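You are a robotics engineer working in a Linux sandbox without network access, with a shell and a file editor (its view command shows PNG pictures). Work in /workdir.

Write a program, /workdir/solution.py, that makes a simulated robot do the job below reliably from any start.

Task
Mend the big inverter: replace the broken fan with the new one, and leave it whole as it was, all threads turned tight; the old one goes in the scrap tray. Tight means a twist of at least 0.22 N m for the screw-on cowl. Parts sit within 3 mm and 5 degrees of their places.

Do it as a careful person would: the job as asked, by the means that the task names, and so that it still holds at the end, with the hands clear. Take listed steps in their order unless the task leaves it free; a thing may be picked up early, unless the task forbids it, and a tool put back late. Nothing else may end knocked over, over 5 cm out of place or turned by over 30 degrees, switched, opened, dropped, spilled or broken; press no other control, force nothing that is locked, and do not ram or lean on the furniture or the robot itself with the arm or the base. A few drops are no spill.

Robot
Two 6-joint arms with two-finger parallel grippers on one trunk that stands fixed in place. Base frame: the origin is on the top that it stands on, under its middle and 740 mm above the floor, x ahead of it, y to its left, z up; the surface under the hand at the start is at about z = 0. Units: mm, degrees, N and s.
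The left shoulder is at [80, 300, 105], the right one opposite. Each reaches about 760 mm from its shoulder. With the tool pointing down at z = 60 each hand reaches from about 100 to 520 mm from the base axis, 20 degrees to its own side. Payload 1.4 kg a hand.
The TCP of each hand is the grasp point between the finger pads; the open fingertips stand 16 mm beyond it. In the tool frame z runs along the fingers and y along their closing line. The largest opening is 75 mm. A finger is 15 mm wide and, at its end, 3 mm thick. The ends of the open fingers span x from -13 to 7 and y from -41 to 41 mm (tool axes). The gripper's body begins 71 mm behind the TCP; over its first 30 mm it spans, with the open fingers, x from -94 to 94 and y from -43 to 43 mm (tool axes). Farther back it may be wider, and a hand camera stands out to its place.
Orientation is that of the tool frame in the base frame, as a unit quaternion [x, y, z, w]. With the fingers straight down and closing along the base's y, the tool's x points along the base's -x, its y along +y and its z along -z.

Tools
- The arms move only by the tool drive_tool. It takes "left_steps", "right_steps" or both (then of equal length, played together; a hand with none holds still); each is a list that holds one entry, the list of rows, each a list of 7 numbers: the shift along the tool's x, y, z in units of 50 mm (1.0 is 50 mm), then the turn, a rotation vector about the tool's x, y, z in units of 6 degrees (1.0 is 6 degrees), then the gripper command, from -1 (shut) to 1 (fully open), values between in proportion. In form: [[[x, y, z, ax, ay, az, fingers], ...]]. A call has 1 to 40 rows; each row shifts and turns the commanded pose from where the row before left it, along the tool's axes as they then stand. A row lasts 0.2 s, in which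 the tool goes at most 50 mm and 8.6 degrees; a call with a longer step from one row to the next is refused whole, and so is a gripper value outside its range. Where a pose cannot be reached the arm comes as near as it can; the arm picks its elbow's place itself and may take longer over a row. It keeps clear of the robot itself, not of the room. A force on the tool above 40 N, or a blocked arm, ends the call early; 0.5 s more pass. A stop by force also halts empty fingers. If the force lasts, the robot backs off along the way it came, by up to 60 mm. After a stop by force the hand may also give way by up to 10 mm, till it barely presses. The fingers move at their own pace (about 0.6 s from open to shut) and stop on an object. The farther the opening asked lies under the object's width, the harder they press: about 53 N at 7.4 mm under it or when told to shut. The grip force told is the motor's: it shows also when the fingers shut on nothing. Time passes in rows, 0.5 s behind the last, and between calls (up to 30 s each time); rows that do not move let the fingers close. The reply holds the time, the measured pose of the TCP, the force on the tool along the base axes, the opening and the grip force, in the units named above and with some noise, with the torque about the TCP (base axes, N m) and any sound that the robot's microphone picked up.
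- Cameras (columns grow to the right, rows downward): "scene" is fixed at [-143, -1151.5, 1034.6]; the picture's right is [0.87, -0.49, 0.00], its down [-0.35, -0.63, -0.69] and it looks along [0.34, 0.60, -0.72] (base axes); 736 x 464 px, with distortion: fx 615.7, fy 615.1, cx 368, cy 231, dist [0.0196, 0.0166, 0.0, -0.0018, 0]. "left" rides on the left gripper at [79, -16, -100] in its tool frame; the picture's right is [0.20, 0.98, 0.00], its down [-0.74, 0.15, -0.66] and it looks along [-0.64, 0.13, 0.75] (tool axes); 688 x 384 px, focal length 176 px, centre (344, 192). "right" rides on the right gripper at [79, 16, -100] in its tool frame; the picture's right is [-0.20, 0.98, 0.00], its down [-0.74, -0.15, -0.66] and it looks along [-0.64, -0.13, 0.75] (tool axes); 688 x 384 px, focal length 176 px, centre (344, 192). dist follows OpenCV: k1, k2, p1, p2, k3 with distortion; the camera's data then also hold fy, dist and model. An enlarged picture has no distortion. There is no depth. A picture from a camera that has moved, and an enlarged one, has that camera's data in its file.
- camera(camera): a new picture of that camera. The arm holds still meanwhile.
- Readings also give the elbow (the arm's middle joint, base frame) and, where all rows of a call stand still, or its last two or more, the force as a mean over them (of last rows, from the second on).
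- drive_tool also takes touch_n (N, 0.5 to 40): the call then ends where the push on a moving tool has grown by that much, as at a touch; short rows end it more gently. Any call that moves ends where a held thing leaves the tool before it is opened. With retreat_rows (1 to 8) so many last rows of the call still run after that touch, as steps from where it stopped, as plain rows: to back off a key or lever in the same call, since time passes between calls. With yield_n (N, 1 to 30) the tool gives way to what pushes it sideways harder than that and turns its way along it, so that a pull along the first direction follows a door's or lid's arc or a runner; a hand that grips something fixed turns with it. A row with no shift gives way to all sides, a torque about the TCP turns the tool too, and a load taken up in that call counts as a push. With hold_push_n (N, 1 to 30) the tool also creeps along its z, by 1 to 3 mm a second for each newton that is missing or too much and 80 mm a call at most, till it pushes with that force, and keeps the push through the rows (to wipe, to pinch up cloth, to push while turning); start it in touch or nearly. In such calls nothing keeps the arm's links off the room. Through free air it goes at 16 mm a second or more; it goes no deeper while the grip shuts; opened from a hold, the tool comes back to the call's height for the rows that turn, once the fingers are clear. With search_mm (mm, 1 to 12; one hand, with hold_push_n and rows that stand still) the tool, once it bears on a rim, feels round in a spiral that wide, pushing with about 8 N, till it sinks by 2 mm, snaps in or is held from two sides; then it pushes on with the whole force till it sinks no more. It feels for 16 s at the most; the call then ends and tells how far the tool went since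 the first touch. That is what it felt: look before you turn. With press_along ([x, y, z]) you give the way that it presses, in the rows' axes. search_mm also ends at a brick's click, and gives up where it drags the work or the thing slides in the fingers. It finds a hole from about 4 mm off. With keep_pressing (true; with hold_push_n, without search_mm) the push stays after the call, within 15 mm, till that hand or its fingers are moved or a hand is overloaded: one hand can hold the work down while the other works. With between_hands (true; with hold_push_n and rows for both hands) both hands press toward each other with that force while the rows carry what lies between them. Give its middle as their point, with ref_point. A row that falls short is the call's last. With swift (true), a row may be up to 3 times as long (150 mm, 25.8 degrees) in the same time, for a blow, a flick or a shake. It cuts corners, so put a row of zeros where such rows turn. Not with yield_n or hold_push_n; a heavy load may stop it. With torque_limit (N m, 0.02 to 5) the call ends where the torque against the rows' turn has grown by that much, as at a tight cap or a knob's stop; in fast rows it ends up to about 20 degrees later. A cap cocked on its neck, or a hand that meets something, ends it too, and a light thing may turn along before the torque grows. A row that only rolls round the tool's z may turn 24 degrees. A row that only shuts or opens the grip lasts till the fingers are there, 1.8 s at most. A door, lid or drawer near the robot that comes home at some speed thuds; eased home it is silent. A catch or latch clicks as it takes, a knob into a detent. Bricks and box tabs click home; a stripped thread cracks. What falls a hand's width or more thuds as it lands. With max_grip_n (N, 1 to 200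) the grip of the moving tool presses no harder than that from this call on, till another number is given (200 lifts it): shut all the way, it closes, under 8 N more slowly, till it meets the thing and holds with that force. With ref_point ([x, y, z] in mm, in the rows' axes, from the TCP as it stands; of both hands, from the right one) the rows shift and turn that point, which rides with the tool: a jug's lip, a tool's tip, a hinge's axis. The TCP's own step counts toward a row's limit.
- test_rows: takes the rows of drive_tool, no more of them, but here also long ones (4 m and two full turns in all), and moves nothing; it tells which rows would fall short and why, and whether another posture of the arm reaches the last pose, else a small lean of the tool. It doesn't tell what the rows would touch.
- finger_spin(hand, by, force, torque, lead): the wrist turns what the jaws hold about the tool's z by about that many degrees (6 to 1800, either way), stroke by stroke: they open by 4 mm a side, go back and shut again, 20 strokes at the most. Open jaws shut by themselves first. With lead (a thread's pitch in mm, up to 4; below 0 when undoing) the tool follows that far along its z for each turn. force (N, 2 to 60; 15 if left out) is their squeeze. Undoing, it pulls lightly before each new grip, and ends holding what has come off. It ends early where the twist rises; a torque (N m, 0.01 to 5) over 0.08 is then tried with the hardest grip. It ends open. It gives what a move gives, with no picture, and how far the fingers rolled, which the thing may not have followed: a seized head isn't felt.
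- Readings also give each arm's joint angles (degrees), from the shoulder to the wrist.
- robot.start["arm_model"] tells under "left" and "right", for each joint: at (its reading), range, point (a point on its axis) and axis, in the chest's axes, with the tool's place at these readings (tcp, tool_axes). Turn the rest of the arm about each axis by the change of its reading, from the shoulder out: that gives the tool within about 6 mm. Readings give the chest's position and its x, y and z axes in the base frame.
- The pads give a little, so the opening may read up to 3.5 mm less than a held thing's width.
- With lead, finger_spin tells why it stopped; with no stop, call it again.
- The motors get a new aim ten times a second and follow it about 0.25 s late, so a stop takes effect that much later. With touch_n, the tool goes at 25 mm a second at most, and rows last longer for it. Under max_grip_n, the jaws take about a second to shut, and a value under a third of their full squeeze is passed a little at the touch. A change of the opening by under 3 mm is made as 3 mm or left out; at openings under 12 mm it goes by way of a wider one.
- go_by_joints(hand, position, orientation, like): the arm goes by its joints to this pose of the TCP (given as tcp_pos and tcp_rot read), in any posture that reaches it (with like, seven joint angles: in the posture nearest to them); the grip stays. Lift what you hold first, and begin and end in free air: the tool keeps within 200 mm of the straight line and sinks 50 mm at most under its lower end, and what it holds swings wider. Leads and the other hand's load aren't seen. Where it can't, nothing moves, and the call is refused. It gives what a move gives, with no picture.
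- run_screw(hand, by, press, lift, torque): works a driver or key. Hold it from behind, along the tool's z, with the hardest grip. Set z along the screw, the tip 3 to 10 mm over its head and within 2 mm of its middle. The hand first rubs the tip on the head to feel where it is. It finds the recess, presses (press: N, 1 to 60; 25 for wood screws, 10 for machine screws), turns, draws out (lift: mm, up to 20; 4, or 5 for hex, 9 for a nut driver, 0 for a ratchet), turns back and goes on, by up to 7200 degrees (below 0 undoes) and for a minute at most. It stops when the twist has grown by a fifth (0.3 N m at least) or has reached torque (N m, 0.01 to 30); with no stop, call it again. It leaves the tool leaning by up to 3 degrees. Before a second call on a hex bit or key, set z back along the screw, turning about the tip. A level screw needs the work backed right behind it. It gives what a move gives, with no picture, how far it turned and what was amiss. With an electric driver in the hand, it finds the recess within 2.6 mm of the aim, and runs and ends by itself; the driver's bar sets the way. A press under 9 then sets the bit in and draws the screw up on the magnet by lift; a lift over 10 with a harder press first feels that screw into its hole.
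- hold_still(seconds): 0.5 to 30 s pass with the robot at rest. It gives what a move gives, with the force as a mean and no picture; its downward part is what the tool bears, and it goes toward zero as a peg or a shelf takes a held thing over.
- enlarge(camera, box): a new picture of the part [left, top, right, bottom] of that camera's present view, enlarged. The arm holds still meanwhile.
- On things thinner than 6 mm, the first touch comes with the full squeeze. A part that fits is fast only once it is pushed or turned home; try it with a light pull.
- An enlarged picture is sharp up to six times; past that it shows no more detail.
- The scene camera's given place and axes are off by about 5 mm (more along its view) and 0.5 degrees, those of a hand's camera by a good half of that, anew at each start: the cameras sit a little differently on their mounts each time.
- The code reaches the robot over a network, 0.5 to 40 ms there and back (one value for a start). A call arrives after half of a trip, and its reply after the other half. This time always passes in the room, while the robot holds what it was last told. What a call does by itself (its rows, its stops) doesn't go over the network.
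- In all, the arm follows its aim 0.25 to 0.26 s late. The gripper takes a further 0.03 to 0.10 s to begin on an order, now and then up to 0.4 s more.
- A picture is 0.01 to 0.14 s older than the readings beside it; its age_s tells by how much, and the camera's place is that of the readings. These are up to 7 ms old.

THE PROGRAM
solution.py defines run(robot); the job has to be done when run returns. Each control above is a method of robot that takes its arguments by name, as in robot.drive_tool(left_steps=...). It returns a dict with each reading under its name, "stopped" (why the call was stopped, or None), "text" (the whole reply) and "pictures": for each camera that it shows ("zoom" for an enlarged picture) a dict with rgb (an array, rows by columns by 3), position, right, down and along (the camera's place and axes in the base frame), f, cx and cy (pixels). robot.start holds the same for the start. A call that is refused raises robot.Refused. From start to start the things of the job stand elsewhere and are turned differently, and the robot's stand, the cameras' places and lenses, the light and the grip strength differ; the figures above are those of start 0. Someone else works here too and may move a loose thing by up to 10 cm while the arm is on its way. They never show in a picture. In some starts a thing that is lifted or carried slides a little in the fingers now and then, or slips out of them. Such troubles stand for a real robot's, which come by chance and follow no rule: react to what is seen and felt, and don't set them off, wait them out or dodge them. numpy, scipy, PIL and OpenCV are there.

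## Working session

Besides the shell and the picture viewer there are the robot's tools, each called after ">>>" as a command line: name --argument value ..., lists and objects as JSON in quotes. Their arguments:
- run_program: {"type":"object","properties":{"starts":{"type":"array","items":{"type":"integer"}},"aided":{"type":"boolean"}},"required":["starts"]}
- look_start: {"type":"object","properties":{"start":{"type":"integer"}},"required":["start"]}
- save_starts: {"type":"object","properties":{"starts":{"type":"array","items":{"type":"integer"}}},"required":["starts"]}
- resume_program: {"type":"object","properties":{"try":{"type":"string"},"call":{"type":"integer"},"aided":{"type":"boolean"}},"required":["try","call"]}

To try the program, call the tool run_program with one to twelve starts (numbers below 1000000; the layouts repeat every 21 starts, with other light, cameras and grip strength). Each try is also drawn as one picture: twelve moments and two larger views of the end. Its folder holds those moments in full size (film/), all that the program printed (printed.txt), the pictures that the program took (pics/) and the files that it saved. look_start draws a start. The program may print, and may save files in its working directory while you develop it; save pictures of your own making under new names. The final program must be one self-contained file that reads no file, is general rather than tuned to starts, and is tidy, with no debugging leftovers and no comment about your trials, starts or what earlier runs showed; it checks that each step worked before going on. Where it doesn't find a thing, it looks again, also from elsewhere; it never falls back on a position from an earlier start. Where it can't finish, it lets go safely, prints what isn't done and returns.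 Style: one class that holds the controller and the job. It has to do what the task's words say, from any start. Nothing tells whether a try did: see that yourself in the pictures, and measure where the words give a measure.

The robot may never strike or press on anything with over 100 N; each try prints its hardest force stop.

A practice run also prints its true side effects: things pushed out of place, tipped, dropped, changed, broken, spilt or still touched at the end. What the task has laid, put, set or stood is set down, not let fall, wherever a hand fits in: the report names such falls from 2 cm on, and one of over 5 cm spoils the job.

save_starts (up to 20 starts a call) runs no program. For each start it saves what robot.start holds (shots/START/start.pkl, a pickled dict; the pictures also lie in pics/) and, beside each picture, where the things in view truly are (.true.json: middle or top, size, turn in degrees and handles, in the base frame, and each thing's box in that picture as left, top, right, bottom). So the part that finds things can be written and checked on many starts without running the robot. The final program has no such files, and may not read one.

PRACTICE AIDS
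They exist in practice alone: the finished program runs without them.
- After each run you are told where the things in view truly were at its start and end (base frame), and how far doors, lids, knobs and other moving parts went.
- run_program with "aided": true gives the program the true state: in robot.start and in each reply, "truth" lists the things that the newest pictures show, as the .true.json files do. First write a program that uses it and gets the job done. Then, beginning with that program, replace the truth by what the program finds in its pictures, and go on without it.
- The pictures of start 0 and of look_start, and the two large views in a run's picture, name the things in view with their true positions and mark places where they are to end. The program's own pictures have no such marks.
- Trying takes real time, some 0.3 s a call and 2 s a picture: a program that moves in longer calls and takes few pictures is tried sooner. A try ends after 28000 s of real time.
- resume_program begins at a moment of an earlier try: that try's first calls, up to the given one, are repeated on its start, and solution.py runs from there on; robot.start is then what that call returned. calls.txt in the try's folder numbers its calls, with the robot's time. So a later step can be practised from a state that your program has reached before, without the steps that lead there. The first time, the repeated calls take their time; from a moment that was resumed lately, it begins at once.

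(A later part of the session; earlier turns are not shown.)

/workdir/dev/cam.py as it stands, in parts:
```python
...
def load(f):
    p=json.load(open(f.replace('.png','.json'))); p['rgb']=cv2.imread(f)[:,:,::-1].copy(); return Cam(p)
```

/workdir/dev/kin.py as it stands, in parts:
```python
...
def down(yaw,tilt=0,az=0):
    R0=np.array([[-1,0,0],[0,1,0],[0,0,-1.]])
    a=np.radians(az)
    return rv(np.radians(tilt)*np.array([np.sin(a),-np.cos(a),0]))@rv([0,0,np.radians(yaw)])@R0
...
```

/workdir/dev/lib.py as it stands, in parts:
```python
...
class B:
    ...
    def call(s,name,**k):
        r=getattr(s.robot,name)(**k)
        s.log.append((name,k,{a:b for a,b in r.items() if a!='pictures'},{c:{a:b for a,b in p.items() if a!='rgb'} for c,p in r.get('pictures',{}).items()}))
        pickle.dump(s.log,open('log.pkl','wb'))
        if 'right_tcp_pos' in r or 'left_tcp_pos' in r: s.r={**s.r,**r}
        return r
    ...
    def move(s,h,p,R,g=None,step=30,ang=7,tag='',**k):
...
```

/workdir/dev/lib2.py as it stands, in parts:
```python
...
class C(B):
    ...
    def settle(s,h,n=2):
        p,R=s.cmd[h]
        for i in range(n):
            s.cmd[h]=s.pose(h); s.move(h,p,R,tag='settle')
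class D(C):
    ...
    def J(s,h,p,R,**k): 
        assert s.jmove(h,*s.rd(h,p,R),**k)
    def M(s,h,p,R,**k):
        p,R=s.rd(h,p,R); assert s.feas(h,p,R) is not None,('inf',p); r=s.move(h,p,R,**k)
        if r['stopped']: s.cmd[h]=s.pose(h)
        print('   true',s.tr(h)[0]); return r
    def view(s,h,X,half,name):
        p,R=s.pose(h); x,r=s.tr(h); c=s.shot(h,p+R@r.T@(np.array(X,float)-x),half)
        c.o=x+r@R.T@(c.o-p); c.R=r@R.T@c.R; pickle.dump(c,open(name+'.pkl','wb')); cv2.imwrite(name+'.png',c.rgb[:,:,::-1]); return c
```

```bash
cd /workdir; cat dev/kin.py dev/cam.py dev/lib.py dev/lib2.py
```

```text
import numpy as np, pickle
from scipy.spatial.transform import Rotation as Rot
def rv(v): return Rot.from_rotvec(v).as_matrix()
class Kin:
    def __init__(s,m,chest=(0,0,105.)):
        s.idx=[0,1,3,4,5,6]
        s.at=np.array(m['at'])[s.idx]; s.rng=np.array(m['range'])[s.idx]
        s.pt=np.array(m['point'])[s.idx]+chest; s.ax=np.array(m['axis'])[s.idx]
        s.ax/=np.linalg.norm(s.ax,axis=1)[:,None]
        s.tcp=np.array(m['tcp'])+chest; s.R=Rot.from_matrix(np.array(m['tool_axes']).T).as_matrix()
    def fk(s,q):
        R=np.eye(3);t=np.zeros(3);P=[];A=[]
        for p,a,d in zip(s.pt,s.ax,np.radians(q-s.at)):
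            P.append(R@p+t);A.append(R@a)
            r=rv(a*d); t=t+R@(p-r@p); R=R@r
        return R@s.tcp+t,R@s.R,np.array(P),np.array(A)
    def ik(s,p,R,q=None,n=40):
        q=s.at.copy() if q is None else q.copy()
        for i in range(n):
            x,r,P,A=s.fk(q)
            e=np.r_[p-x,200*Rot.from_matrix(R@r.T).as_rotvec()]
            if np.linalg.norm(e)<0.05:break
            J=np.vstack([np.cross(A,x-P).T,200*A.T])
            d=np.degrees(np.linalg.solve(J.T@J+4*np.eye(6),J.T@e))
            q=q+d*min(1,25/np.abs(d).max())
        return q,np.linalg.norm(e)
def down(yaw,tilt=0,az=0):
    R0=np.array([[-1,0,0],[0,1,0],[0,0,-1.]])
    a=np.radians(az)
    return rv(np.radians(tilt)*np.array([np.sin(a),-np.cos(a),0]))@rv([0,0,np.radians(yaw)])@R0
if __name__=='__main__':
    d=pickle.load(open('../shots/0/start.pkl','rb'))
    k=Kin(d['arm_model']['right'])
    print(k.fk(k.at)[:2])
    for r in range(80,560,40):
        out=[]
        for tilt in (0,5,10,20,30,45):
            zs=[]
            for z in range(0,450,5):
                q,e=k.ik(np.array([60+r,-300,z]),down(0,tilt))
                if e<.1 and np.all(q>=k.rng[:,0]) and np.all(q<=k.rng[:,1]): zs.append(z)
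            out.append((min(zs),max(zs)) if zs else None)
        print(r,out)
import numpy as np, cv2, json
class Cam:
    def __init__(s,p):
        s.rgb=p.get('rgb'); s.o=np.array(p['position'],float)
        M=np.array([p['right'],p['down'],p['along']],float).T
        u,_,v=np.linalg.svd(M); s.R=u@v
        s.f=np.array([p['f'],p.get('fy',p['f'])]); s.c=np.array([p['cx'],p['cy']]); s.dist=p.get('dist')
    def px(s,X):
        Y=(np.asarray(X,float)-s.o)@s.R
        u=Y[...,:2]/Y[...,2:]
        if s.dist is not None:
            k1,k2,p1,p2,k3=s.dist; r=(u**2).sum(-1); x,y=u[...,0],u[...,1]; k=1+r*(k1+r*(k2+r*k3))
            u=np.stack([x*k+2*p1*x*y+p2*(r+2*x*x),y*k+p1*(r+2*y*y)+2*p2*x*y],-1)
        return u*s.f+s.c
    def on(s,uv,z):
        u=(np.asarray(uv,float)-s.c)/s.f
        d=np.concatenate([u,np.ones_like(u[...,:1])],-1)@s.R.T
        return s.o+d*((z-s.o[2])/d[...,2:])
    def plan(s,c,z,half,res,yaw=0):
        n=int(half/res); g=np.arange(-n,n+1)*res
        x,y=np.meshgrid(g,-g); a=np.radians(yaw)
        X=np.stack([c[0]+x*np.cos(a)-y*np.sin(a),c[1]+x*np.sin(a)+y*np.cos(a),np.full(x.shape,float(z))],-1)
        u=s.px(X).astype(np.float32)
        return cv2.remap(s.rgb,u[...,0],u[...,1],cv2.INTER_CUBIC)
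def load(f):
    p=json.load(open(f.replace('.png','.json'))); p['rgb']=cv2.imread(f)[:,:,::-1].copy(); return Cam(p)
import numpy as np, cv2, pickle
from scipy.spatial.transform import Rotation as Rot
from kin import *
np.set_printoptions(precision=1,suppress=True,linewidth=160)
class B:
    def __init__(s,robot):
        s.robot=robot; s.r=robot.start; s.log=[]
        s.g={'left':1,'right':1}
        s.cmd={h:s.pose(h) for h in s.g}
    def pose(s,h): return np.array(s.r[h+'_tcp_pos']),Rot.from_quat(s.r[h+'_tcp_rot']).as_matrix()
    def call(s,name,**k):
        r=getattr(s.robot,name)(**k)
        s.log.append((name,k,{a:b for a,b in r.items() if a!='pictures'},{c:{a:b for a,b in p.items() if a!='rgb'} for c,p in r.get('pictures',{}).items()}))
        pickle.dump(s.log,open('log.pkl','wb'))
        if 'right_tcp_pos' in r or 'left_tcp_pos' in r: s.r={**s.r,**r}
        return r
    def truth(s,n):
        return next(x for x in s.robot.start['truth'] if x['name']==n)
    def rows(s,p0,R0,p,R,g,step=30,ang=7):
        w=Rot.from_matrix(R0.T@R).as_rotvec()
        n=int(max(1,np.ceil(np.linalg.norm(p-p0)/step),np.ceil(np.degrees(np.linalg.norm(w))/ang)))
        out=[]
        for i in range(n):
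            Ri=R0@rv(w*i/n)
            out.append([*map(float,Ri.T@(p-p0)/n/50),*map(float,np.degrees(w)/n/6),float(g)])
        return out
    def show(s,h,tag='',p=None,R=None):
        x,r=s.pose(h)
        if p is None: p,R=s.cmd[h]
        print(tag,len(s.log),x,'err',x-p,'rot',np.degrees(Rot.from_matrix(r@R.T).as_rotvec()),'F',s.r[h+'_force'],'T',s.r[h+'_ft_torque'],'o',s.r[h+'_opening'],s.r[h+'_grasp_force'],s.r['stopped'] or '',[l for l in s.r['text'].split('\n') if 'sound' in l or 'hear' in l] or '')
    def move(s,h,p,R,g=None,step=30,ang=7,tag='',**k):
        if g is not None: s.g[h]=g
        p=np.array(p,float)
        rows=s.rows(*s.cmd[h],p,R,s.g[h],step,ang)
        for i in range(0,len(rows),40):
            r=s.call('drive_tool',**{h+'_steps':[rows[i:i+40]]},**k)
        s.cmd[h]=(p,R); s.show(h,tag)
        return r
from lib import *
from cam import *
from fit import *
FLIP=np.diag([-1.,1,-1])
def yaw_of(R): return np.degrees(np.arctan2(R[1,0],R[0,0]))
import sys
LOG=open('log.txt','w',buffering=1)
import builtins; _p=builtins.print
def _print(*a,**k): _p(*a,file=LOG)
builtins.print=_print
FV=np.array([[[-24.1,.6,-5.1],[-6.2,.8,16.6],[5.6,1.05,16.8],[5.7,2.75,16.8],[4.9,6,4.3],[3.95,9.05,-7.4]],[[-23.8,.75,-4.9],[-4.75,.65,17.6],[5.1,1.5,16.45],[5.15,3.2,16.45],[4.8,5.85,4.25],[3.75,8.55,-7.5]]])
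def fingers(h,o):
    out=[]
    for V,sg in zip(FV,(-1,1) if h=='right' else (1,-1)):
        W=V*[1,sg,1]+[0,sg*o/2,0]
        for i,tw,n in ((0,[0,-sg,0],10),(1,[0,-sg,0],4),(2,[0,0,1],2),(3,[0,sg,0],6),(4,[0,sg,0],6)):
            a,b=W[i],W[i+1]; out.append(line(a+.1*(b-a),b-.1*(b-a),tw,0,np.linalg.norm(b-a)*.8/n))
    return np.vstack(out)
class C(B):
    off={'left':np.zeros(3),'right':np.zeros(3)}
    def calibrate(s,h):
        c=Cam(s.call('enlarge',camera=h,box=[248,142,440,249])['pictures']['zoom']); p,R=s.pose(h)
        c.o=R.T@(c.o-p); c.R=R.T@c.R; E=fingers(h,s.r[h+'_opening'])
        gr=grid(*[np.arange(-9,9.1,.75)]*3); sc=scores(c,gr,np.eye(3),E,3,15)
        o,r,q=fit([c],gr[sc.argmax()],np.eye(3),E,[5,3,2],(5,.3)); print('calib',o+(r-np.eye(3))@[0,0,10],sc.max(),q)
        s.off[h]=o+(r-np.eye(3))@[0,0,10]
    def shot(s,h,X=None,half=None):
        c=s.shot0(h,X,half); c.o=c.o-s.pose(h)[1]@s.off[h]; return c
    def shot0(s,h,X=None,half=None):
        if X is None: return Cam(s.call('camera',camera=h)['pictures'][h])
        p,R=s.pose(h); sg=1 if h=='right' else -1
        M=np.array([[-.2*sg,.98,0],[-.74,-.15*sg,-.66],[-.64,-.13*sg,.75]])@R.T
        c=Cam(dict(position=p+R@[79,16*sg,-100],right=M[0],down=M[1],along=M[2],f=176,cx=344,cy=192))
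        u=c.px(X); w=min(190,half*176/((X-c.o)@c.R[:,2])); W=min(343,w*1.79)
        u=np.clip(u,[W,w],[688-W,384-w])
        return Cam(s.call('enlarge',camera=h,box=[int(u[0]-W),int(u[1]-w),int(u[0]+W),int(u[1]+w)])['pictures']['zoom'])
    def cowl(s,h,c0,yaw,tag=''):
        c=s.shot(h,np.array(c0,float),70)
        p,a,sc=max([find_slats(c,c0,c0[2]+z,30) for z in (-12,-6,0,6,12)],key=lambda t:t[2])
        a=a+18*round((yaw-a)/18); k=c.f[0]/176
        p,R,q=fit([c],p,rz(a),slats(),[3*k,2*k,3,2])
        x,r=s.pose(h)
        print(tag,'cowl',p,'yaw %.1f'%yaw_of(R),'axis',np.degrees(R[:2,2]),q,'in tool',r.T@(p-x),np.degrees(Rot.from_matrix(r.T@R@FLIP).as_rotvec()))
        return p,R
    def kin(s,h): return Kin(s.robot.start['arm_model'][h],np.array([0,0,105.]))
    def q(s,h): return np.array(s.r[h+'_joint angles'])[[0,1,3,4,5,6]]
    def feas(s,h,p,R):
        k=s.kin(h); q,e=k.ik(np.array(p,float),R,s.q(h))
        return q if e<.1 and np.all(q>k.rng[:,0]+1.5) and np.all(q<k.rng[:,1]-1.5) else None
    def jmove(s,h,p,R,g=None,tag=''):
        if g is not None: s.g[h]=g
        k=s.kin(h); q1=s.feas(h,p,R)
        if q1 is None: print('infeasible',p); return False
        q0=k.ik(*s.pose(h),s.q(h))[0]; n=int(max(1,np.ceil(abs(q1-q0).max()/5))); P=[k.fk(q0+(q1-q0)*i/n)[:2] for i in range(n+1)]
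        rows=sum([s.rows(*a,*b,s.g[h],45,8.4) for a,b in zip(P,P[1:])],[])
        for i in range(0,len(rows),40): r=s.call('drive_tool',**{h+'_steps':[rows[i:i+40]]})
        s.cmd[h]=(np.array(p,float),R); s.show(h,tag+('OUT' if 'out of reach' in r['text'] else '')); return True
    def settle(s,h,n=2):
        p,R=s.cmd[h]
        for i in range(n):
            s.cmd[h]=s.pose(h); s.move(h,p,R,tag='settle')
class D(C):
    dq={'right':np.array([-0.66,0.44,-1.01,-3.23,-1.51,1.61])}; t=np.array([-18.3,-1.5,0])
    def rd(s,h,p,R):
        k=s.kin(h); q=k.ik(np.array(p,float)-s.t,R,s.q(h))[0]; return k.fk(q-s.dq[h])[:2]
    def tr(s,h):
        k=s.kin(h); q=k.ik(*s.pose(h),s.q(h))[0]; x,r=k.fk(q+s.dq[h])[:2]; return x+s.t,r
    def J(s,h,p,R,**k): 
        assert s.jmove(h,*s.rd(h,p,R),**k)
    def M(s,h,p,R,**k):
        p,R=s.rd(h,p,R); assert s.feas(h,p,R) is not None,('inf',p); r=s.move(h,p,R,**k)
        if r['stopped']: s.cmd[h]=s.pose(h)
        print('   true',s.tr(h)[0]); return r
    def view(s,h,X,half,name):
        p,R=s.pose(h); x,r=s.tr(h); c=s.shot(h,p+R@r.T@(np.array(X,float)-x),half)
        c.o=x+r@R.T@(c.o-p); c.R=r@R.T@c.R; pickle.dump(c,open(name+'.pkl','wb')); cv2.imwrite(name+'.png',c.rgb[:,:,::-1]); return c
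```

```bash
cd /workdir; cat dev/fit.py; cat dev/t5.py; cat dev/mont.py
```

```text
import numpy as np, cv2
from scipy.spatial.transform import Rotation as Rot
from scipy.ndimage import gaussian_filter1d
def rv(v): return Rot.from_rotvec(v).as_matrix()
def rz(a): return rv([0,0,np.radians(a)])
def line(a,b,toward,kind,step=3):
    a,b=np.array(a,float),np.array(b,float); L=np.linalg.norm(b-a); n=max(1,int(round(L/step)))
    t=(np.arange(n)+.5)[:,None]/n
    return np.c_[a+t*(b-a),np.tile((b-a)/L,(n,1)),np.tile(toward,(n,1)),np.full(n,kind)]
def turned(E,a,shift=(0,0,0)):
    R=rz(a); return np.c_[E[:,:3]@R.T+shift,E[:,3:6]@R.T,E[:,6:9]@R.T,E[:,9:]]
BRIGHT,RED,ANY=0,1,2
def slats(z=0,w=2.25,r0=30,r1=50):
    e=np.vstack([line([r0+1.5,w,z],[r1-1.5,w,z],[0,-1,0],0,4),line([r0+1.5,-w,z],[r1-1.5,-w,z],[0,1,0],0,4),line([r0,-1,z],[r0,1,z],[1,0,0],0,1),line([r1,-1,z],[r1,1,z],[-1,0,0],0,1)])
    return np.vstack([turned(e,18*i) for i in range(20)])
def invtop(z=85):
    return np.vstack([line([-122,75,z],[122,75,z],[0,-1,0],1,5),line([-122,-75,z],[122,-75,z],[0,1,0],1,5),line([125,-72,z],[125,72,z],[-1,0,0],1,5),line([-125,-72,z],[-125,72,z],[1,0,0],1,5)])
def measure(cam,p,R,E,reach):
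    X=E[:,:3]@R.T+p
    ok=(X-cam.o)@cam.R[:,2]>20
    u=cam.px(X); t=cam.px(X+.1*E[:,3:6]@R.T)-u; t/=np.linalg.norm(t,axis=1)[:,None]+1e-12
    n=np.c_[-t[:,1],t[:,0]]; n*=np.sign(((cam.px(X+.1*E[:,6:9]@R.T)-u)*n).sum(1))[:,None]
    H,W=cam.rgb.shape[:2]; ok&=(u[:,0]>3)&(u[:,0]<W-4)&(u[:,1]>3)&(u[:,1]<H-4)
    s=np.arange(-reach-3,reach+3.01,.5)
    S=(u[:,None,None]+s[None,:,None,None]*n[:,None,None]+np.array([-1.5,-.5,.5,1.5])[None,None,:,None]*t[:,None,None]).astype(np.float32)
    C=cv2.remap(cam.rgb.astype(np.float32),S[...,0].reshape(len(u),-1),S[...,1].reshape(len(u),-1),cv2.INTER_LINEAR,borderMode=cv2.BORDER_REPLICATE).reshape(len(u),len(s),4,3).mean(2)
    G=gaussian_filter1d(C,1.6,axis=1,order=1)*2
    k=E[:,9][:,None]
    g=np.where(k==0,G.mean(2),np.where(k==1,G[...,0]-.5*G[...,1]-.5*G[...,2],np.linalg.norm(G,axis=2)/1.7))
    sc=g*np.exp(-.5*(s/(reach*1.2))**2); sc[:,:6]=sc[:,-6:]=-1e9
    i=sc.argmax(1); r=np.arange(len(u)); a,b,c=g[r,i-1],g[r,i],g[r,i+1]
    d=s[i]+.5*np.clip(.5*(a-c)/np.minimum(a-2*b+c,-1e-6),-1,1)
    ok&=(b>1.0)&(b>=a-.2)&(b>=c-.2)
    return ok,u+d[:,None]*n,n,b
def fit(cams,p,R,E,reaches,sig=(30,10),ret=False):
    p0,R0=p.copy(),R.copy()
    for reach in reaches:
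        M=[measure(c,p,R,E,reach) for c in cams]
        for it in range(5):
            Js=[];rs=[];ws=[]
            for c,(ok,q,n,b) in zip(cams,M):
                Y=E[ok,:3]@R.T; X=Y+p; u=c.px(X); n=n[ok]
                D=np.stack([((c.px(X+.01*e)-u)*n).sum(1)/.01 for e in np.eye(3)],1)
                Js.append(np.c_[D,np.cross(Y,D)]); rs.append(((q[ok]-u)*n).sum(1)); ws.append(np.minimum(b[ok]/5,1))
            J,r,w=np.vstack(Js),np.concatenate(rs),np.concatenate(ws)
            sc=max(.5,reach/(2+it*1.5)); w=w/(1+(r/sc)**2)**2/sc**2
            Pm=np.diag([sig[0]**-2.]*3+[np.radians(sig[1])**-2]*3)
            A=J.T@(J*w[:,None])+Pm
            d=np.linalg.solve(A,J.T@(w*r)+Pm@np.r_[p0-p,Rot.from_matrix(R0@R.T).as_rotvec()])
            p=p+d[:3]; R=rv(d[3:])@R
    return p,R,(int((abs(r)<1).sum()),len(r),float(np.median(abs(r))))
def draw(cam,p,R,E,im=None,col=(0,255,0),k=1):
    if im is None: im=cv2.resize(np.ascontiguousarray((255*(cam.rgb/255.)**.65).astype(np.uint8)[:,:,::-1]),None,fx=k,fy=k,interpolation=cv2.INTER_CUBIC)
    X=E[:,:3]@R.T+p; X=X[(X-cam.o)@cam.R[:,2]>10]
    for u in (cam.px(X)+.5)*k-.5:
        if abs(u).max()<5000: cv2.circle(im,(int(round(u[0])),int(round(u[1]))),1,col,-1)
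    return im
def find_slats(cam,c,z,half=40):
    res=1.; im=cam.plan(c,z,half+56,res).astype(np.float32); g=np.log(im.min(2)+8)
    x,y=np.meshgrid(np.arange(-55,56.),-np.arange(-55,56.)); r=np.hypot(x,y)
    K=((r>31)&(r<49))*np.exp(20j*np.arctan2(y,x))
    a=cv2.matchTemplate(g,K.real.astype(np.float32),cv2.TM_CCORR)+1j*cv2.matchTemplate(g,K.imag.astype(np.float32),cv2.TM_CCORR)
    i,j=np.unravel_index(abs(a).argmax(),a.shape); n=a.shape[0]//2
    return np.array([c[0]+j-n,c[1]-i+n,z]),np.degrees(np.angle(a[i,j]))/20,abs(a[i,j])/abs(K).sum()
def scores(cam,ps,R,E,blur,cap=4,parts=False):
    im=cv2.GaussianBlur(cam.rgb.astype(np.float32),(0,0),blur)
    X=E[:,:3]@R.T+ps[len(ps)//2]; u=cam.px(X); t=cam.px(X+.1*E[:,3:6]@R.T)-u; t/=np.linalg.norm(t,axis=1)[:,None]+1e-12
    n=np.c_[-t[:,1],t[:,0]]; n*=np.sign(((cam.px(X+.1*E[:,6:9]@R.T)-u)*n).sum(1))[:,None]
    U=cam.px((E[:,:3]@R.T)[None]+ps[:,None])
    f=lambda U: cv2.remap(im,U[...,0].astype(np.float32),U[...,1].astype(np.float32),cv2.INTER_LINEAR,borderMode=cv2.BORDER_REPLICATE)
    G=f(U+n*blur)-f(U-n*blur); k=E[:,9]
    g=np.where(k==0,G.mean(2),np.where(k==1,G[...,0]-.5*G[...,1]-.5*G[...,2],np.linalg.norm(G,axis=2)/1.7))
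    return np.tanh(g/cap).mean(1)
def grid(*ax): return np.stack(np.meshgrid(*ax,indexing='ij'),-1).reshape(-1,len(ax)).astype(float)
from fit import *; from kin import Kin
import pickle,sys
from scipy.optimize import least_squares
np.set_printoptions(precision=2,suppress=True,linewidth=170)
D=pickle.load(open('err.pkl','rb'))
for mode in sys.argv[1:]:
  print(mode)
  for s,(h,c0,yi,rows,fing) in D.items():
    k=Kin(pickle.load(open(f'../shots/{s}/start.pkl','rb'))['arm_model'][h],np.array([0,0,105.]))
    obs=[];qp=None
    for r in rows:
        rd=r['rd']; x=np.array(rd[h+'_tcp_pos']); R=Rot.from_quat(rd[h+'_tcp_rot']).as_matrix(); q=np.array(rd[h+'_joint angles'])[[0,1,3,4,5,6]]
        xf,Rf,P,A=k.fk(q)
        m=[(P[1]+P[2])/2,(P[2]+P[3])/2,P[5]]; ms=[1.5,1.,1.3]
        tau=np.array([sum(w*9.81e-3*np.cross(X-P[j],[0,0,-1])@A[j] for X,w,last in zip(m,ms,(1,2,5)) if j<=last) for j in range(6)])
        dq=np.zeros(6) if qp is None else np.tanh((q-qp)/1); qp=q
        if r['q'][0]>.8*r['q'][1]: obs.append((q,R.T@(r['p']-x),R.T@r['R'],tau,dq,np.linalg.norm(xf-x)))
    def res(v,raw=False):
        o=[]
        for q,pt,Rt,tau,dq,_ in obs:
            x,R,_,_=k.fk(q+v[:6]+(v[15:21]*tau if 'sag' in mode else 0)+(v[21:27]*dq if 'lash' in mode else 0))
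            if 'tcp' in mode: x=k.fk(q+v[:6]*[1,1,1,0,0,0]+(v[15:21]*tau if 'sag' in mode else 0)+(v[21:27]*dq if 'lash' in mode else 0))[0]
            p=x+R@(rv(np.radians(v[9:12]))@pt-v[6:9]); Rw=R@rv(np.radians(v[9:12]))@Rt
            o.append(np.r_[(p-c0-[v[12],v[13],v[27]])/.5,np.degrees(Rot.from_matrix(Rw@rz(-yi-v[14])).as_rotvec())/.25])
        o=np.concatenate(o)
        if raw: return o.reshape(-1,6)*[.5,.5,.5,.25,.25,.25]
        f=30 if 'free' in mode else .5
        return np.r_[o/np.sqrt(1+o**2/9),v[:6]/3,v[6:9]/3,v[9:12]/(3 if 'rot' in mode else .3),v[12:14]/f,v[14]/.4,v[15:21]/1,v[21:27]/.5,v[27]/f]
    S=least_squares(lambda v:res(v),least_squares(lambda v:np.r_[res(v,True).ravel(),v*.1],np.zeros(28),loss='soft_l1').x); r=res(S.x,True)
    print(s,'cost %.0f'%S.cost,'mad',np.median(abs(r),0),'off',S.x[:6],'cam',S.x[6:12],'inv',S.x[[12,13,27,14]])
    if 'sag' in mode: print('      sag',S.x[15:21],'lash',S.x[21:27])
import sys,cv2,numpy as np
def mont(files,out,cols=2,w=736):
    L=[]
    for f in files:
        im=cv2.imread(f) if isinstance(f,str) else f
        h=int(round(w*0.627))
        sc=min(w/im.shape[1],h/im.shape[0])
        im=cv2.resize(im,None,fx=sc,fy=sc,interpolation=cv2.INTER_AREA if sc<1 else cv2.INTER_CUBIC)
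        c=np.zeros((h,w,3),np.uint8); c[:min(h,im.shape[0]),:min(w,im.shape[1])]=im[:h,:w]
        if isinstance(f,str): cv2.putText(c,'/'.join(f.split('/')[-3:])[-40:],(4,h-5),0,.45,(0,255,0),1)
        L.append(c)
    while len(L)%cols: L.append(np.zeros_like(L[0]))
    cv2.imwrite(out,np.vstack([np.hstack(L[i:i+cols]) for i in range(0,len(L),cols)]))
if __name__=='__main__':
    cols=int(sys.argv[1]); w=int(sys.argv[2])
    mont(sys.argv[3:],'/workdir/pics/a.png',cols,w)
```

```bash
cd /workdir; tail -15 runs/012_start8/calls.txt; cat runs/012_start8/log.txt | tail -20; ls runs/012_start8 runs/012_start8/pics | head -40
```

```text
49 83.0 s drive_tool
50 85.9 s drive_tool
51 88.8 s drive_tool
52 89.9 s drive_tool
53 92.7 s drive_tool
54 94.2 s drive_tool
55 95.9 s drive_tool
56 98.0 s drive_tool
57 99.4 s drive_tool
58 102.4 s drive_tool
59 103.5 s drive_tool
60 104.4 s drive_tool
61 105.8 s drive_tool
62 107.7 s drive_tool
63 107.7 s enlarge
infeasible [ 286.5 -195.1  162.3]
Traceback (most recent call last):

  File "<frozen runpy>", line 203, in _run_module_as_main

  File "<frozen runpy>", line 88, in _run_code


  File "solution.py", line 19, in run
    b.J(h,c+[30,10,160],down(28,-3,28)); b.view(h,c+[0,0,100],60,'f2')
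    ~~~^^^^^^^^^^^^^^^^^^^^^^^^^^^^^^^^

  File "/workdir/dev/lib2.py", line 69, in J
    assert s.jmove(h,*s.rd(h,p,R),**k)
           ~~~~~~~^^^^^^^^^^^^^^^^^^^^

AssertionError

runs/012_start8:
calls.txt
f1.pkl
f1.png
film
film.png
log.pkl
log.txt
pics
printed.txt
solution.py

runs/012_start8/pics:
082_zoom.json
082_zoom.png
```

View /workdir/runs/012_start8/f1.png

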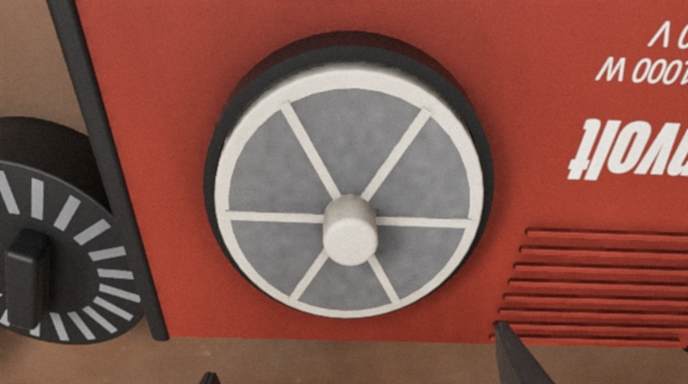

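```bash
cd /workdir; cat > solution.py <<'E'
import sys; sys.path.insert(0,'/workdir/dev')
from lib2 import *
def run(robot):
    b=D(robot); h='right'; b.g[h]=1; b.off[h]=np.array([-5.7,-.6,2.4])
    c=np.array([252.4,-196.6,0])
    def V(p,R,X,half,n):
        try: b.J(h,p,R); b.view(h,X,half,n)
        except AssertionError: print('skip',n)
    V(c+[30,10,150],down(28,2,28),c+[0,0,100],60,'f2')
    V(c+[0,0,150],down(-50,0,28),c+[0,0,100],60,'f3')
    V(c+[60,30,150],down(28,25,28),c+[0,0,100],60,'f3b')
    b.J(h,c+[0,0,150],down(28,10,28),g=.2); b.settle(h)
    b.M(h,c+[0,0,128],down(28,10,28),step=5); b.settle(h)
    b.view(h,c+[0,0,100],60,'f4')
    b.move(h,*b.cmd[h],g=-1,max_grip_n=25)
    b.M(h,c+[0,0,136],down(28,10,28),step=2)
    b.M(h,c+[0,0,170],down(28,10,28),step=5)
    b.view(h,c+[0,0,130],70,'f5')
    b.call('enlarge',camera='scene',box=[330,180,470,300])
    b.J(h,[230,-420,170],down(-35,10,-35))
    b.J(h,[230,-420,75],down(-35,10,-35))
    b.M(h,[230,-420,20],down(-35,10,-35),step=3,touch_n=6)
    b.move(h,*b.cmd[h],g=.5)
    b.M(h,[230,-420,100],down(-35,10,-35)); b.view(h,[230,-420,20],60,'f6')
    b.J(h,[230,-420,180],down(-35,10,-35),g=1)
    b.call('enlarge',camera='scene',box=[350,215,450,295])
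    b.J(h,c+[0,0,180],down(28,10,28))
    V(c+[40,15,145],down(28,2,28),c+[0,0,90],55,'p1')
    V(c+[0,0,150],down(-50,0,28),c+[0,0,90],55,'p2')
    V(c+[0,0,150],down(100,0,28),c+[0,0,90],55,'p3')
E
```

```text
(no output)
```

>>> resume_program --try "012_start8" --call 63 --aided true

```text
start 8: the program ran to its end; ended at 152 s after 33 calls; force stops 0; side effects: none; picture: runs/013_start8/film.png
truly, at the start (base frame, mm): big inverter middle [243.0, -153.0, 49.0], turned -78.0 degrees; new fan middle [460.0, 61.0, 21.0], turned -74.0 degrees; screw-on cowl middle [252.0, -197.0, 118.0], turned -77.0 degrees; mend scrap top [435.0, -467.0, 4.0], turned -127.0 degrees; scrap tray middle [435.0, -467.0, 15.0], turned -127.0 degrees; leaflet middle [658.0, -163.0, 203.0], turned -92.0 degrees
truly, at the end (base frame, mm): big inverter middle [243.0, -153.0, 49.0], turned -78.0 degrees; dust filter middle [227.0, -417.0, 17.0], turned -140.0 degrees; new fan middle [460.0, 61.0, 21.0], turned -74.0 degrees; screw-on cowl middle [354.0, -331.0, 32.0], turned -9.0 degrees; broken fan middle [252.0, -197.0, 76.0], turned -78.0 degrees; scrap tray middle [435.0, -467.0, 15.0], turned -127.0 degrees; leaflet middle [658.0, -163.0, 203.0], turned -92.0 degrees
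```

```bash
cd /workdir; cat runs/013_start8/log.txt | cut -c1-200; R=runs/013_start8; ls $R $R/pics; python3 dev/mont.py 3 600 $R/f2.png $R/f3.png $R/f3b.png $R/f4.png $R/f5.png $R/f6.png $R/p1.png $R/p2.png $R/p3.png
```

```text
 1 [ 281.1 -196.8  151.3] err [-5.  -1.6  0.6] rot [-0.1  0.2  0.1] F [-4.1, -1.3, -2.6] T [-0.08, 0.03, -0.06] o 75.1 0.1  
 3 [ 255.7 -201.7  148.4] err [2.8 1.3 0.3] rot [ 0.3 -0.5  1.9] F [3.3, 1.8, 2.1] T [0.04, -0.02, 0.04] o 75.1 0.1  
 5 [ 313.3 -177.3  142.5] err [-2.7 -2.3 -1.3] rot [ 0.1  1.2 -2.7] F [4.0, 0.8, 2.3] T [-0.05, 0.03, -0.04] o 75.1 0.0  
 7 [ 260.5 -204.   146.7] err [ 4.4  1.9 -1.3] rot [ 0.5 -1.   0.6] F [0.9, 0.2, -1.2] T [0.05, -0.02, -0.02] o 46.9 0.0  
settle 8 [ 256.1 -206.5  148.8] err [ 0.  -0.6  0.8] rot [-0.1 -0.   0.8] F [0.1, -0.6, -3.1] T [0.07, -0.01, 0.01] o 43.9 0.1  
settle 9 [ 255.4 -207.6  148.9] err [-0.7 -1.7  0.9] rot [-0.2  0.2  0.5] F [-0.8, 0.3, -0.8] T [-0.03, -0.01, 0.04] o 43.9 0.1  
 10 [ 253.2 -209.   127.6] err [-2.7 -3.   1.6] rot [-0.4  0.7  0.2] F [3.2, 2.4, 1.4] T [0.0, 0.06, 0.06] o 43.9 0.0  
   true [ 249.7 -199.7  129.4]
settle 11 [ 256.3 -206.   126.2] err [ 0.4 -0.   0.2] rot [ 0.1 -0.1  0.3] F [0.1, -0.4, 0.8] T [-0.01, 0.06, 0.03] o 43.9 0.1  
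settle 12 [ 256.1 -205.2  126. ] err [0.2 0.8 0. ] rot [ 0.1 -0.2  0.3] F [0.1, -0.8, 1.3] T [-0.03, 0.08, 0.06] o 43.9 0.1  
 14 [ 255.6 -205.4  124.7] err [-0.3  0.6 -1.3] rot [-0.  -0.1 -0.5] F [1.4, 2.1, 0.9] T [-0.03, 0.07, 0.06] o 16.3 24.5  
 15 [ 257.  -204.5  131.4] err [ 1.   1.4 -2.6] rot [ 0.2 -0.4 -0.5] F [-2.1, -1.5, -3.5] T [-0.01, -0.07, 0.01] o 16.3 24.6  
   true [ 253.4 -195.1  133.6]
 16 [ 258.7 -203.3  165.6] err [ 2.4  2.5 -2.4] rot [ 0.4 -0.9 -0.3] F [-3.4, -2.8, -3.7] T [0.03, 0.0, 0.03] o 16.3 24.7  
   true [ 254.8 -194.1  167.9]
 19 [ 230.3 -411.7  170.5] err [-1.3  0.1  2.6] rot [-0.6  0.5 -0.4] F [1.2, 0.6, -1.2] T [-0.01, -0.03, -0.03] o 16.3 24.8  
 20 [ 224.5 -409.1   74.4] err [-6.3  2.2  1.5] rot [ 0.3  1.5 -0.4] F [2.7, -1.2, -0.1] T [0.0, 0.05, -0.03] o 16.3 24.8  
 21 [ 226.3 -410.9   40.1] err [-4.   0.1 21.9] rot [-0.   0.8 -0.5] F [-1.9, 2.4, 1.1] T [-0.09, 0.01, -0.06] o 16.3 24.9 stopped in row 14 (right hand): the force on the tool changed by as much as w
   true [ 225.8 -419.9   41.8]
 22 [ 227.  -411.    40.2] err [ 0.7 -0.1  0.1] rot [0.1 0.1 0.1] F [-3.3, 1.6, -1.2] T [0.02, 0.07, -0.05] o 56.4 0.1  
 23 [ 237.  -415.1   95.9] err [ 6.  -3.7 -1.9] rot [-1.  -1.7  0.2] F [0.1, 1.2, -1.6] T [-0.03, -0.01, -0.08] o 56.4 0.0  
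   true [ 236.  -423.8   98.6]
 25 [ 231.6 -412.4  179.7] err [-0.1 -0.6  1.8] rot [ 0.4  0.2 -0. ] F [-2.5, 2.0, -2.8] T [-0.08, -0.03, -0.04] o 75.1 0.0  
 27 [ 250.5 -205.6  181.3] err [-5.9  0.1  3.2] rot [0.4 1.1 0.9] F [-2.8, -1.3, -2.8] T [-0.05, 0.0, 0.03] o 75.1 0.1  
 28 [ 296.  -187.7  145.8] err [ 0.   2.4 -0. ] rot [ 0.5  0.  -0.4] F [-4.5, -0.6, -3.0] T [-0.04, 0.05, -0.03] o 75.1 0.2  
 30 [ 256.1 -201.4  147.5] err [ 3.2  1.6 -0.6] rot [ 0.1 -0.4  1.4] F [2.9, 2.1, 0.7] T [0.06, 0.0, 0.05] o 75.1 0.1  
 32 [ 257.8 -209.   151.4] err [-1.4 -2.5  1.2] rot [-0.2 -0.3 -2.9] F [1.2, 0.5, 0.1] T [0.01, -0.02, -0.05] o 75.1 0.0  
runs/013_start8:
calls.txt
f2.pkl
f2.png
f3.pkl
f3.png
f3b.pkl
f3b.png
f4.pkl
f4.png
f5.pkl
f5.png
f6.pkl
f6.png
film
film.png
log.pkl
log.txt
p1.pkl
p1.png
p2.pkl
p2.png
p3.pkl
p3.png
pics
printed.txt
solution.py

runs/013_start8/pics:
083_zoom.json
083_zoom.png
085_zoom.json
085_zoom.png
088_zoom.json
088_zoom.png
090_zoom.json
090_zoom.png
098_zoom.json
098_zoom.png
103_zoom.json
103_zoom.png
104_zoom.json
104_zoom.png
111_zoom.json
111_zoom.png
113_zoom.json
113_zoom.png
117_zoom.json
117_zoom.png
119_zoom.json
119_zoom.png
122_zoom.json
122_zoom.png
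```

View /workdir/pics/a.png

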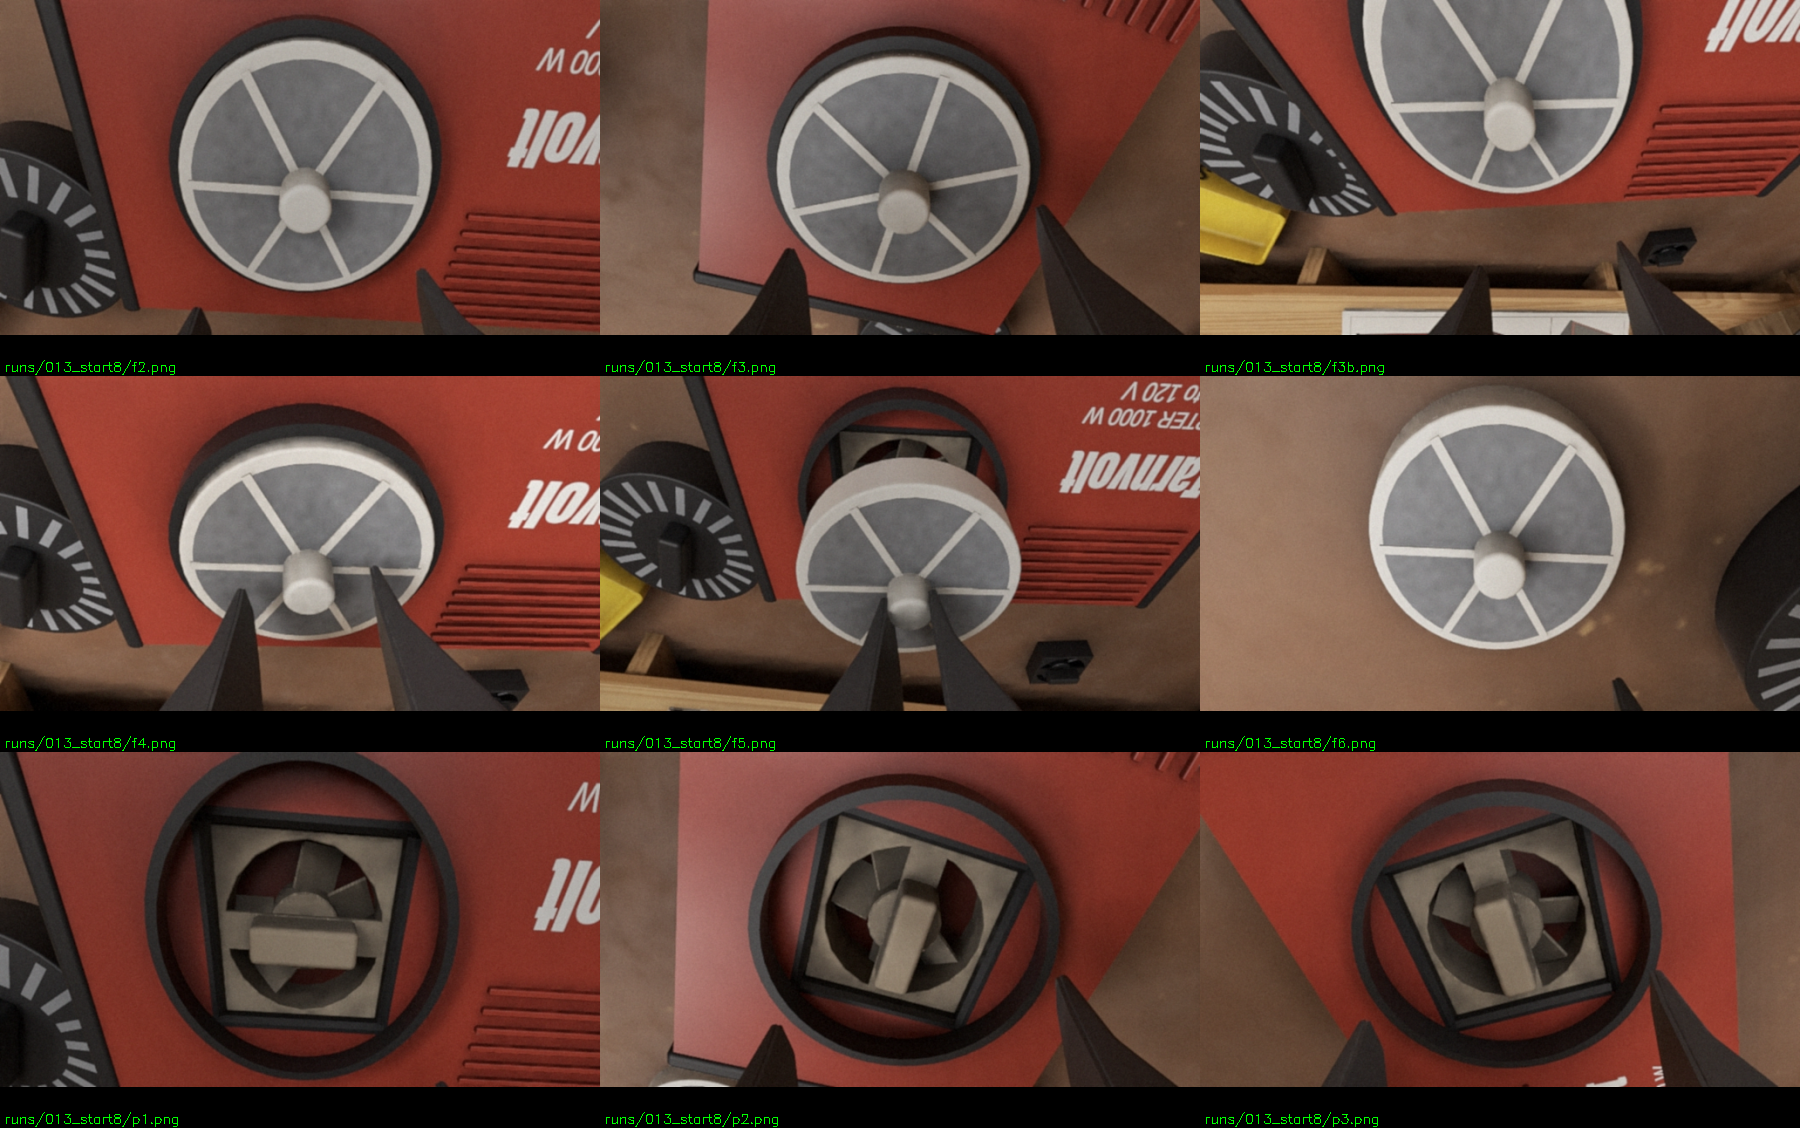

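```bash
cd /workdir
tail -3 runs/013_start8/calls.txt; python3 - <<'E'
import pickle
L=pickle.load(open('/workdir/runs/013_start8/log.pkl','rb'))
for l in L[::-1]:
    if 'truth' in l[2]:
        for t in l[2]['truth']: print(t)
        break
E
cat > solution.py <<'E'
import sys; sys.path.insert(0,'/workdir/dev')
from lib2 import *
def run(robot):
    b=D(robot); h='right'; b.g[h]=1; b.off[h]=np.array([-5.7,-.6,2.4])
    c=np.array([252.4,-196.6,0])
    def V(p,R,X,half,n):
        try: b.J(h,p,R); b.view(h,X,half,n)
        except AssertionError: print('skip',n)
    R=down(102,0,28)
    b.J(h,c+[0,0,130],R,g=-.1); b.settle(h)
    b.M(h,c+[0,0,101],R,step=5); b.settle(h)
    b.view(h,c+[0,0,85],55,'g1')
    b.move(h,*b.cmd[h],g=-1,max_grip_n=30)
    for z in (104,107,110,114,120,130,150): b.M(h,c+[0,0,z],R,step=2)
    b.view(h,c+[0,0,125],60,'g2')
    b.J(h,c+[0,0,175],down(102,5,28))
    b.J(h,[380,-400,170],down(20,15,-20))
    b.call('enlarge',camera='scene',box=[300,150,500,300])
    b.J(h,[435,-467,90],down(10,5,-20))
    b.M(h,[435,-467,30],down(10,5,-20),step=3,touch_n=6)
    b.move(h,*b.cmd[h],g=0)
    b.M(h,[435,-467,90],down(10,5,-20)); b.view(h,[435,-467,20],80,'g3')
    b.J(h,[380,-400,190],down(10,20,-20),g=1)
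    b.J(h,c+[0,0,180],down(28,10,28))
    V(c+[40,15,145],down(28,2,28),c+[0,0,70],50,'p1')
    V(c+[10,-50,140],down(-78,0,28),c+[0,0,70],50,'p2')
    V(c+[-10,50,140],down(102,0,28),c+[0,0,70],50,'p3')
    V(c+[0,0,150],down(102,0,28),c+[0,0,70],50,'p4')
    V(c+[0,0,150],down(-78,0,28),c+[0,0,70],50,'p5')
    b.J(h,c+[0,0,180],down(28,10,28))
    f=np.array([460,61,20.])
    V(f+[-20,-20,120],down(42,15,42),f,45,'n1')
    V(f+[0,0,70],down(106,10,42),f,45,'n2')
    V(f+[0,0,70],down(-60,10,42),f,45,'n3')
E
```

```text
94 146.1 s enlarge
95 151.9 s drive_tool
96 151.9 s enlarge
{'name': 'big inverter', 'centre': [243.0, -153.0, 49.0], 'size': [266.0, 156.0, 98.0], 'yaw': -78.0, 'tilt': 0, 'foot_top_z': [0.0, 98.0]}
{'name': 'new fan', 'centre': [460.0, 61.0, 21.0], 'size': [60.0, 60.0, 41.0], 'yaw': -74.0, 'tilt': 0, 'foot_top_z': [0.0, 41.0]}
{'name': 'screw-on cowl', 'centre': [354.0, -331.0, 32.0], 'size': [110.0, 110.0, 64.0], 'yaw': -9.0, 'tilt': 0, 'foot_top_z': [0.0, 64.0]}
{'name': 'broken fan', 'centre': [252.0, -197.0, 76.0], 'size': [60.0, 60.0, 41.0], 'yaw': -78.0, 'tilt': 0, 'foot_top_z': [55.0, 96.0]}
{'name': 'scrap tray', 'centre': [435.0, -467.0, 15.0], 'size': [140.0, 120.0, 30.0], 'yaw': -127.0, 'tilt': 0, 'foot_top_z': [0.0, 30.0]}
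{'name': 'leaflet', 'centre': [658.0, -163.0, 203.0], 'size': [420.0, 193.0, 265.0], 'yaw': -92.0, 'tilt': 0, 'foot_top_z': [70.0, 335.0]}
```

>>> resume_program --try "013_start8" --call 96 --aided true

```text
start 8: the program ran to its end; ended at 205 s after 37 calls; force stops 0; side effects: none; picture: runs/014_start8/film.png
truly, at the start (base frame, mm): big inverter middle [243.0, -153.0, 49.0], turned -78.0 degrees; new fan middle [460.0, 61.0, 21.0], turned -74.0 degrees; screw-on cowl middle [252.0, -197.0, 118.0], turned -77.0 degrees; mend scrap top [435.0, -467.0, 4.0], turned -127.0 degrees; scrap tray middle [435.0, -467.0, 15.0], turned -127.0 degrees; leaflet middle [658.0, -163.0, 203.0], turned -92.0 degrees
truly, at the end (base frame, mm): big inverter middle [243.0, -153.0, 49.0], turned -78.0 degrees; dust filter middle [227.0, -417.0, 17.0], turned -140.0 degrees; new fan middle [460.0, 61.0, 21.0], turned -74.0 degrees; screw-on cowl middle [354.0, -331.0, 32.0], turned -9.0 degrees; broken fan middle [442.0, -470.0, 25.0], turned -171.0 degrees; leaflet middle [658.0, -163.0, 203.0], turned -92.0 degrees
```

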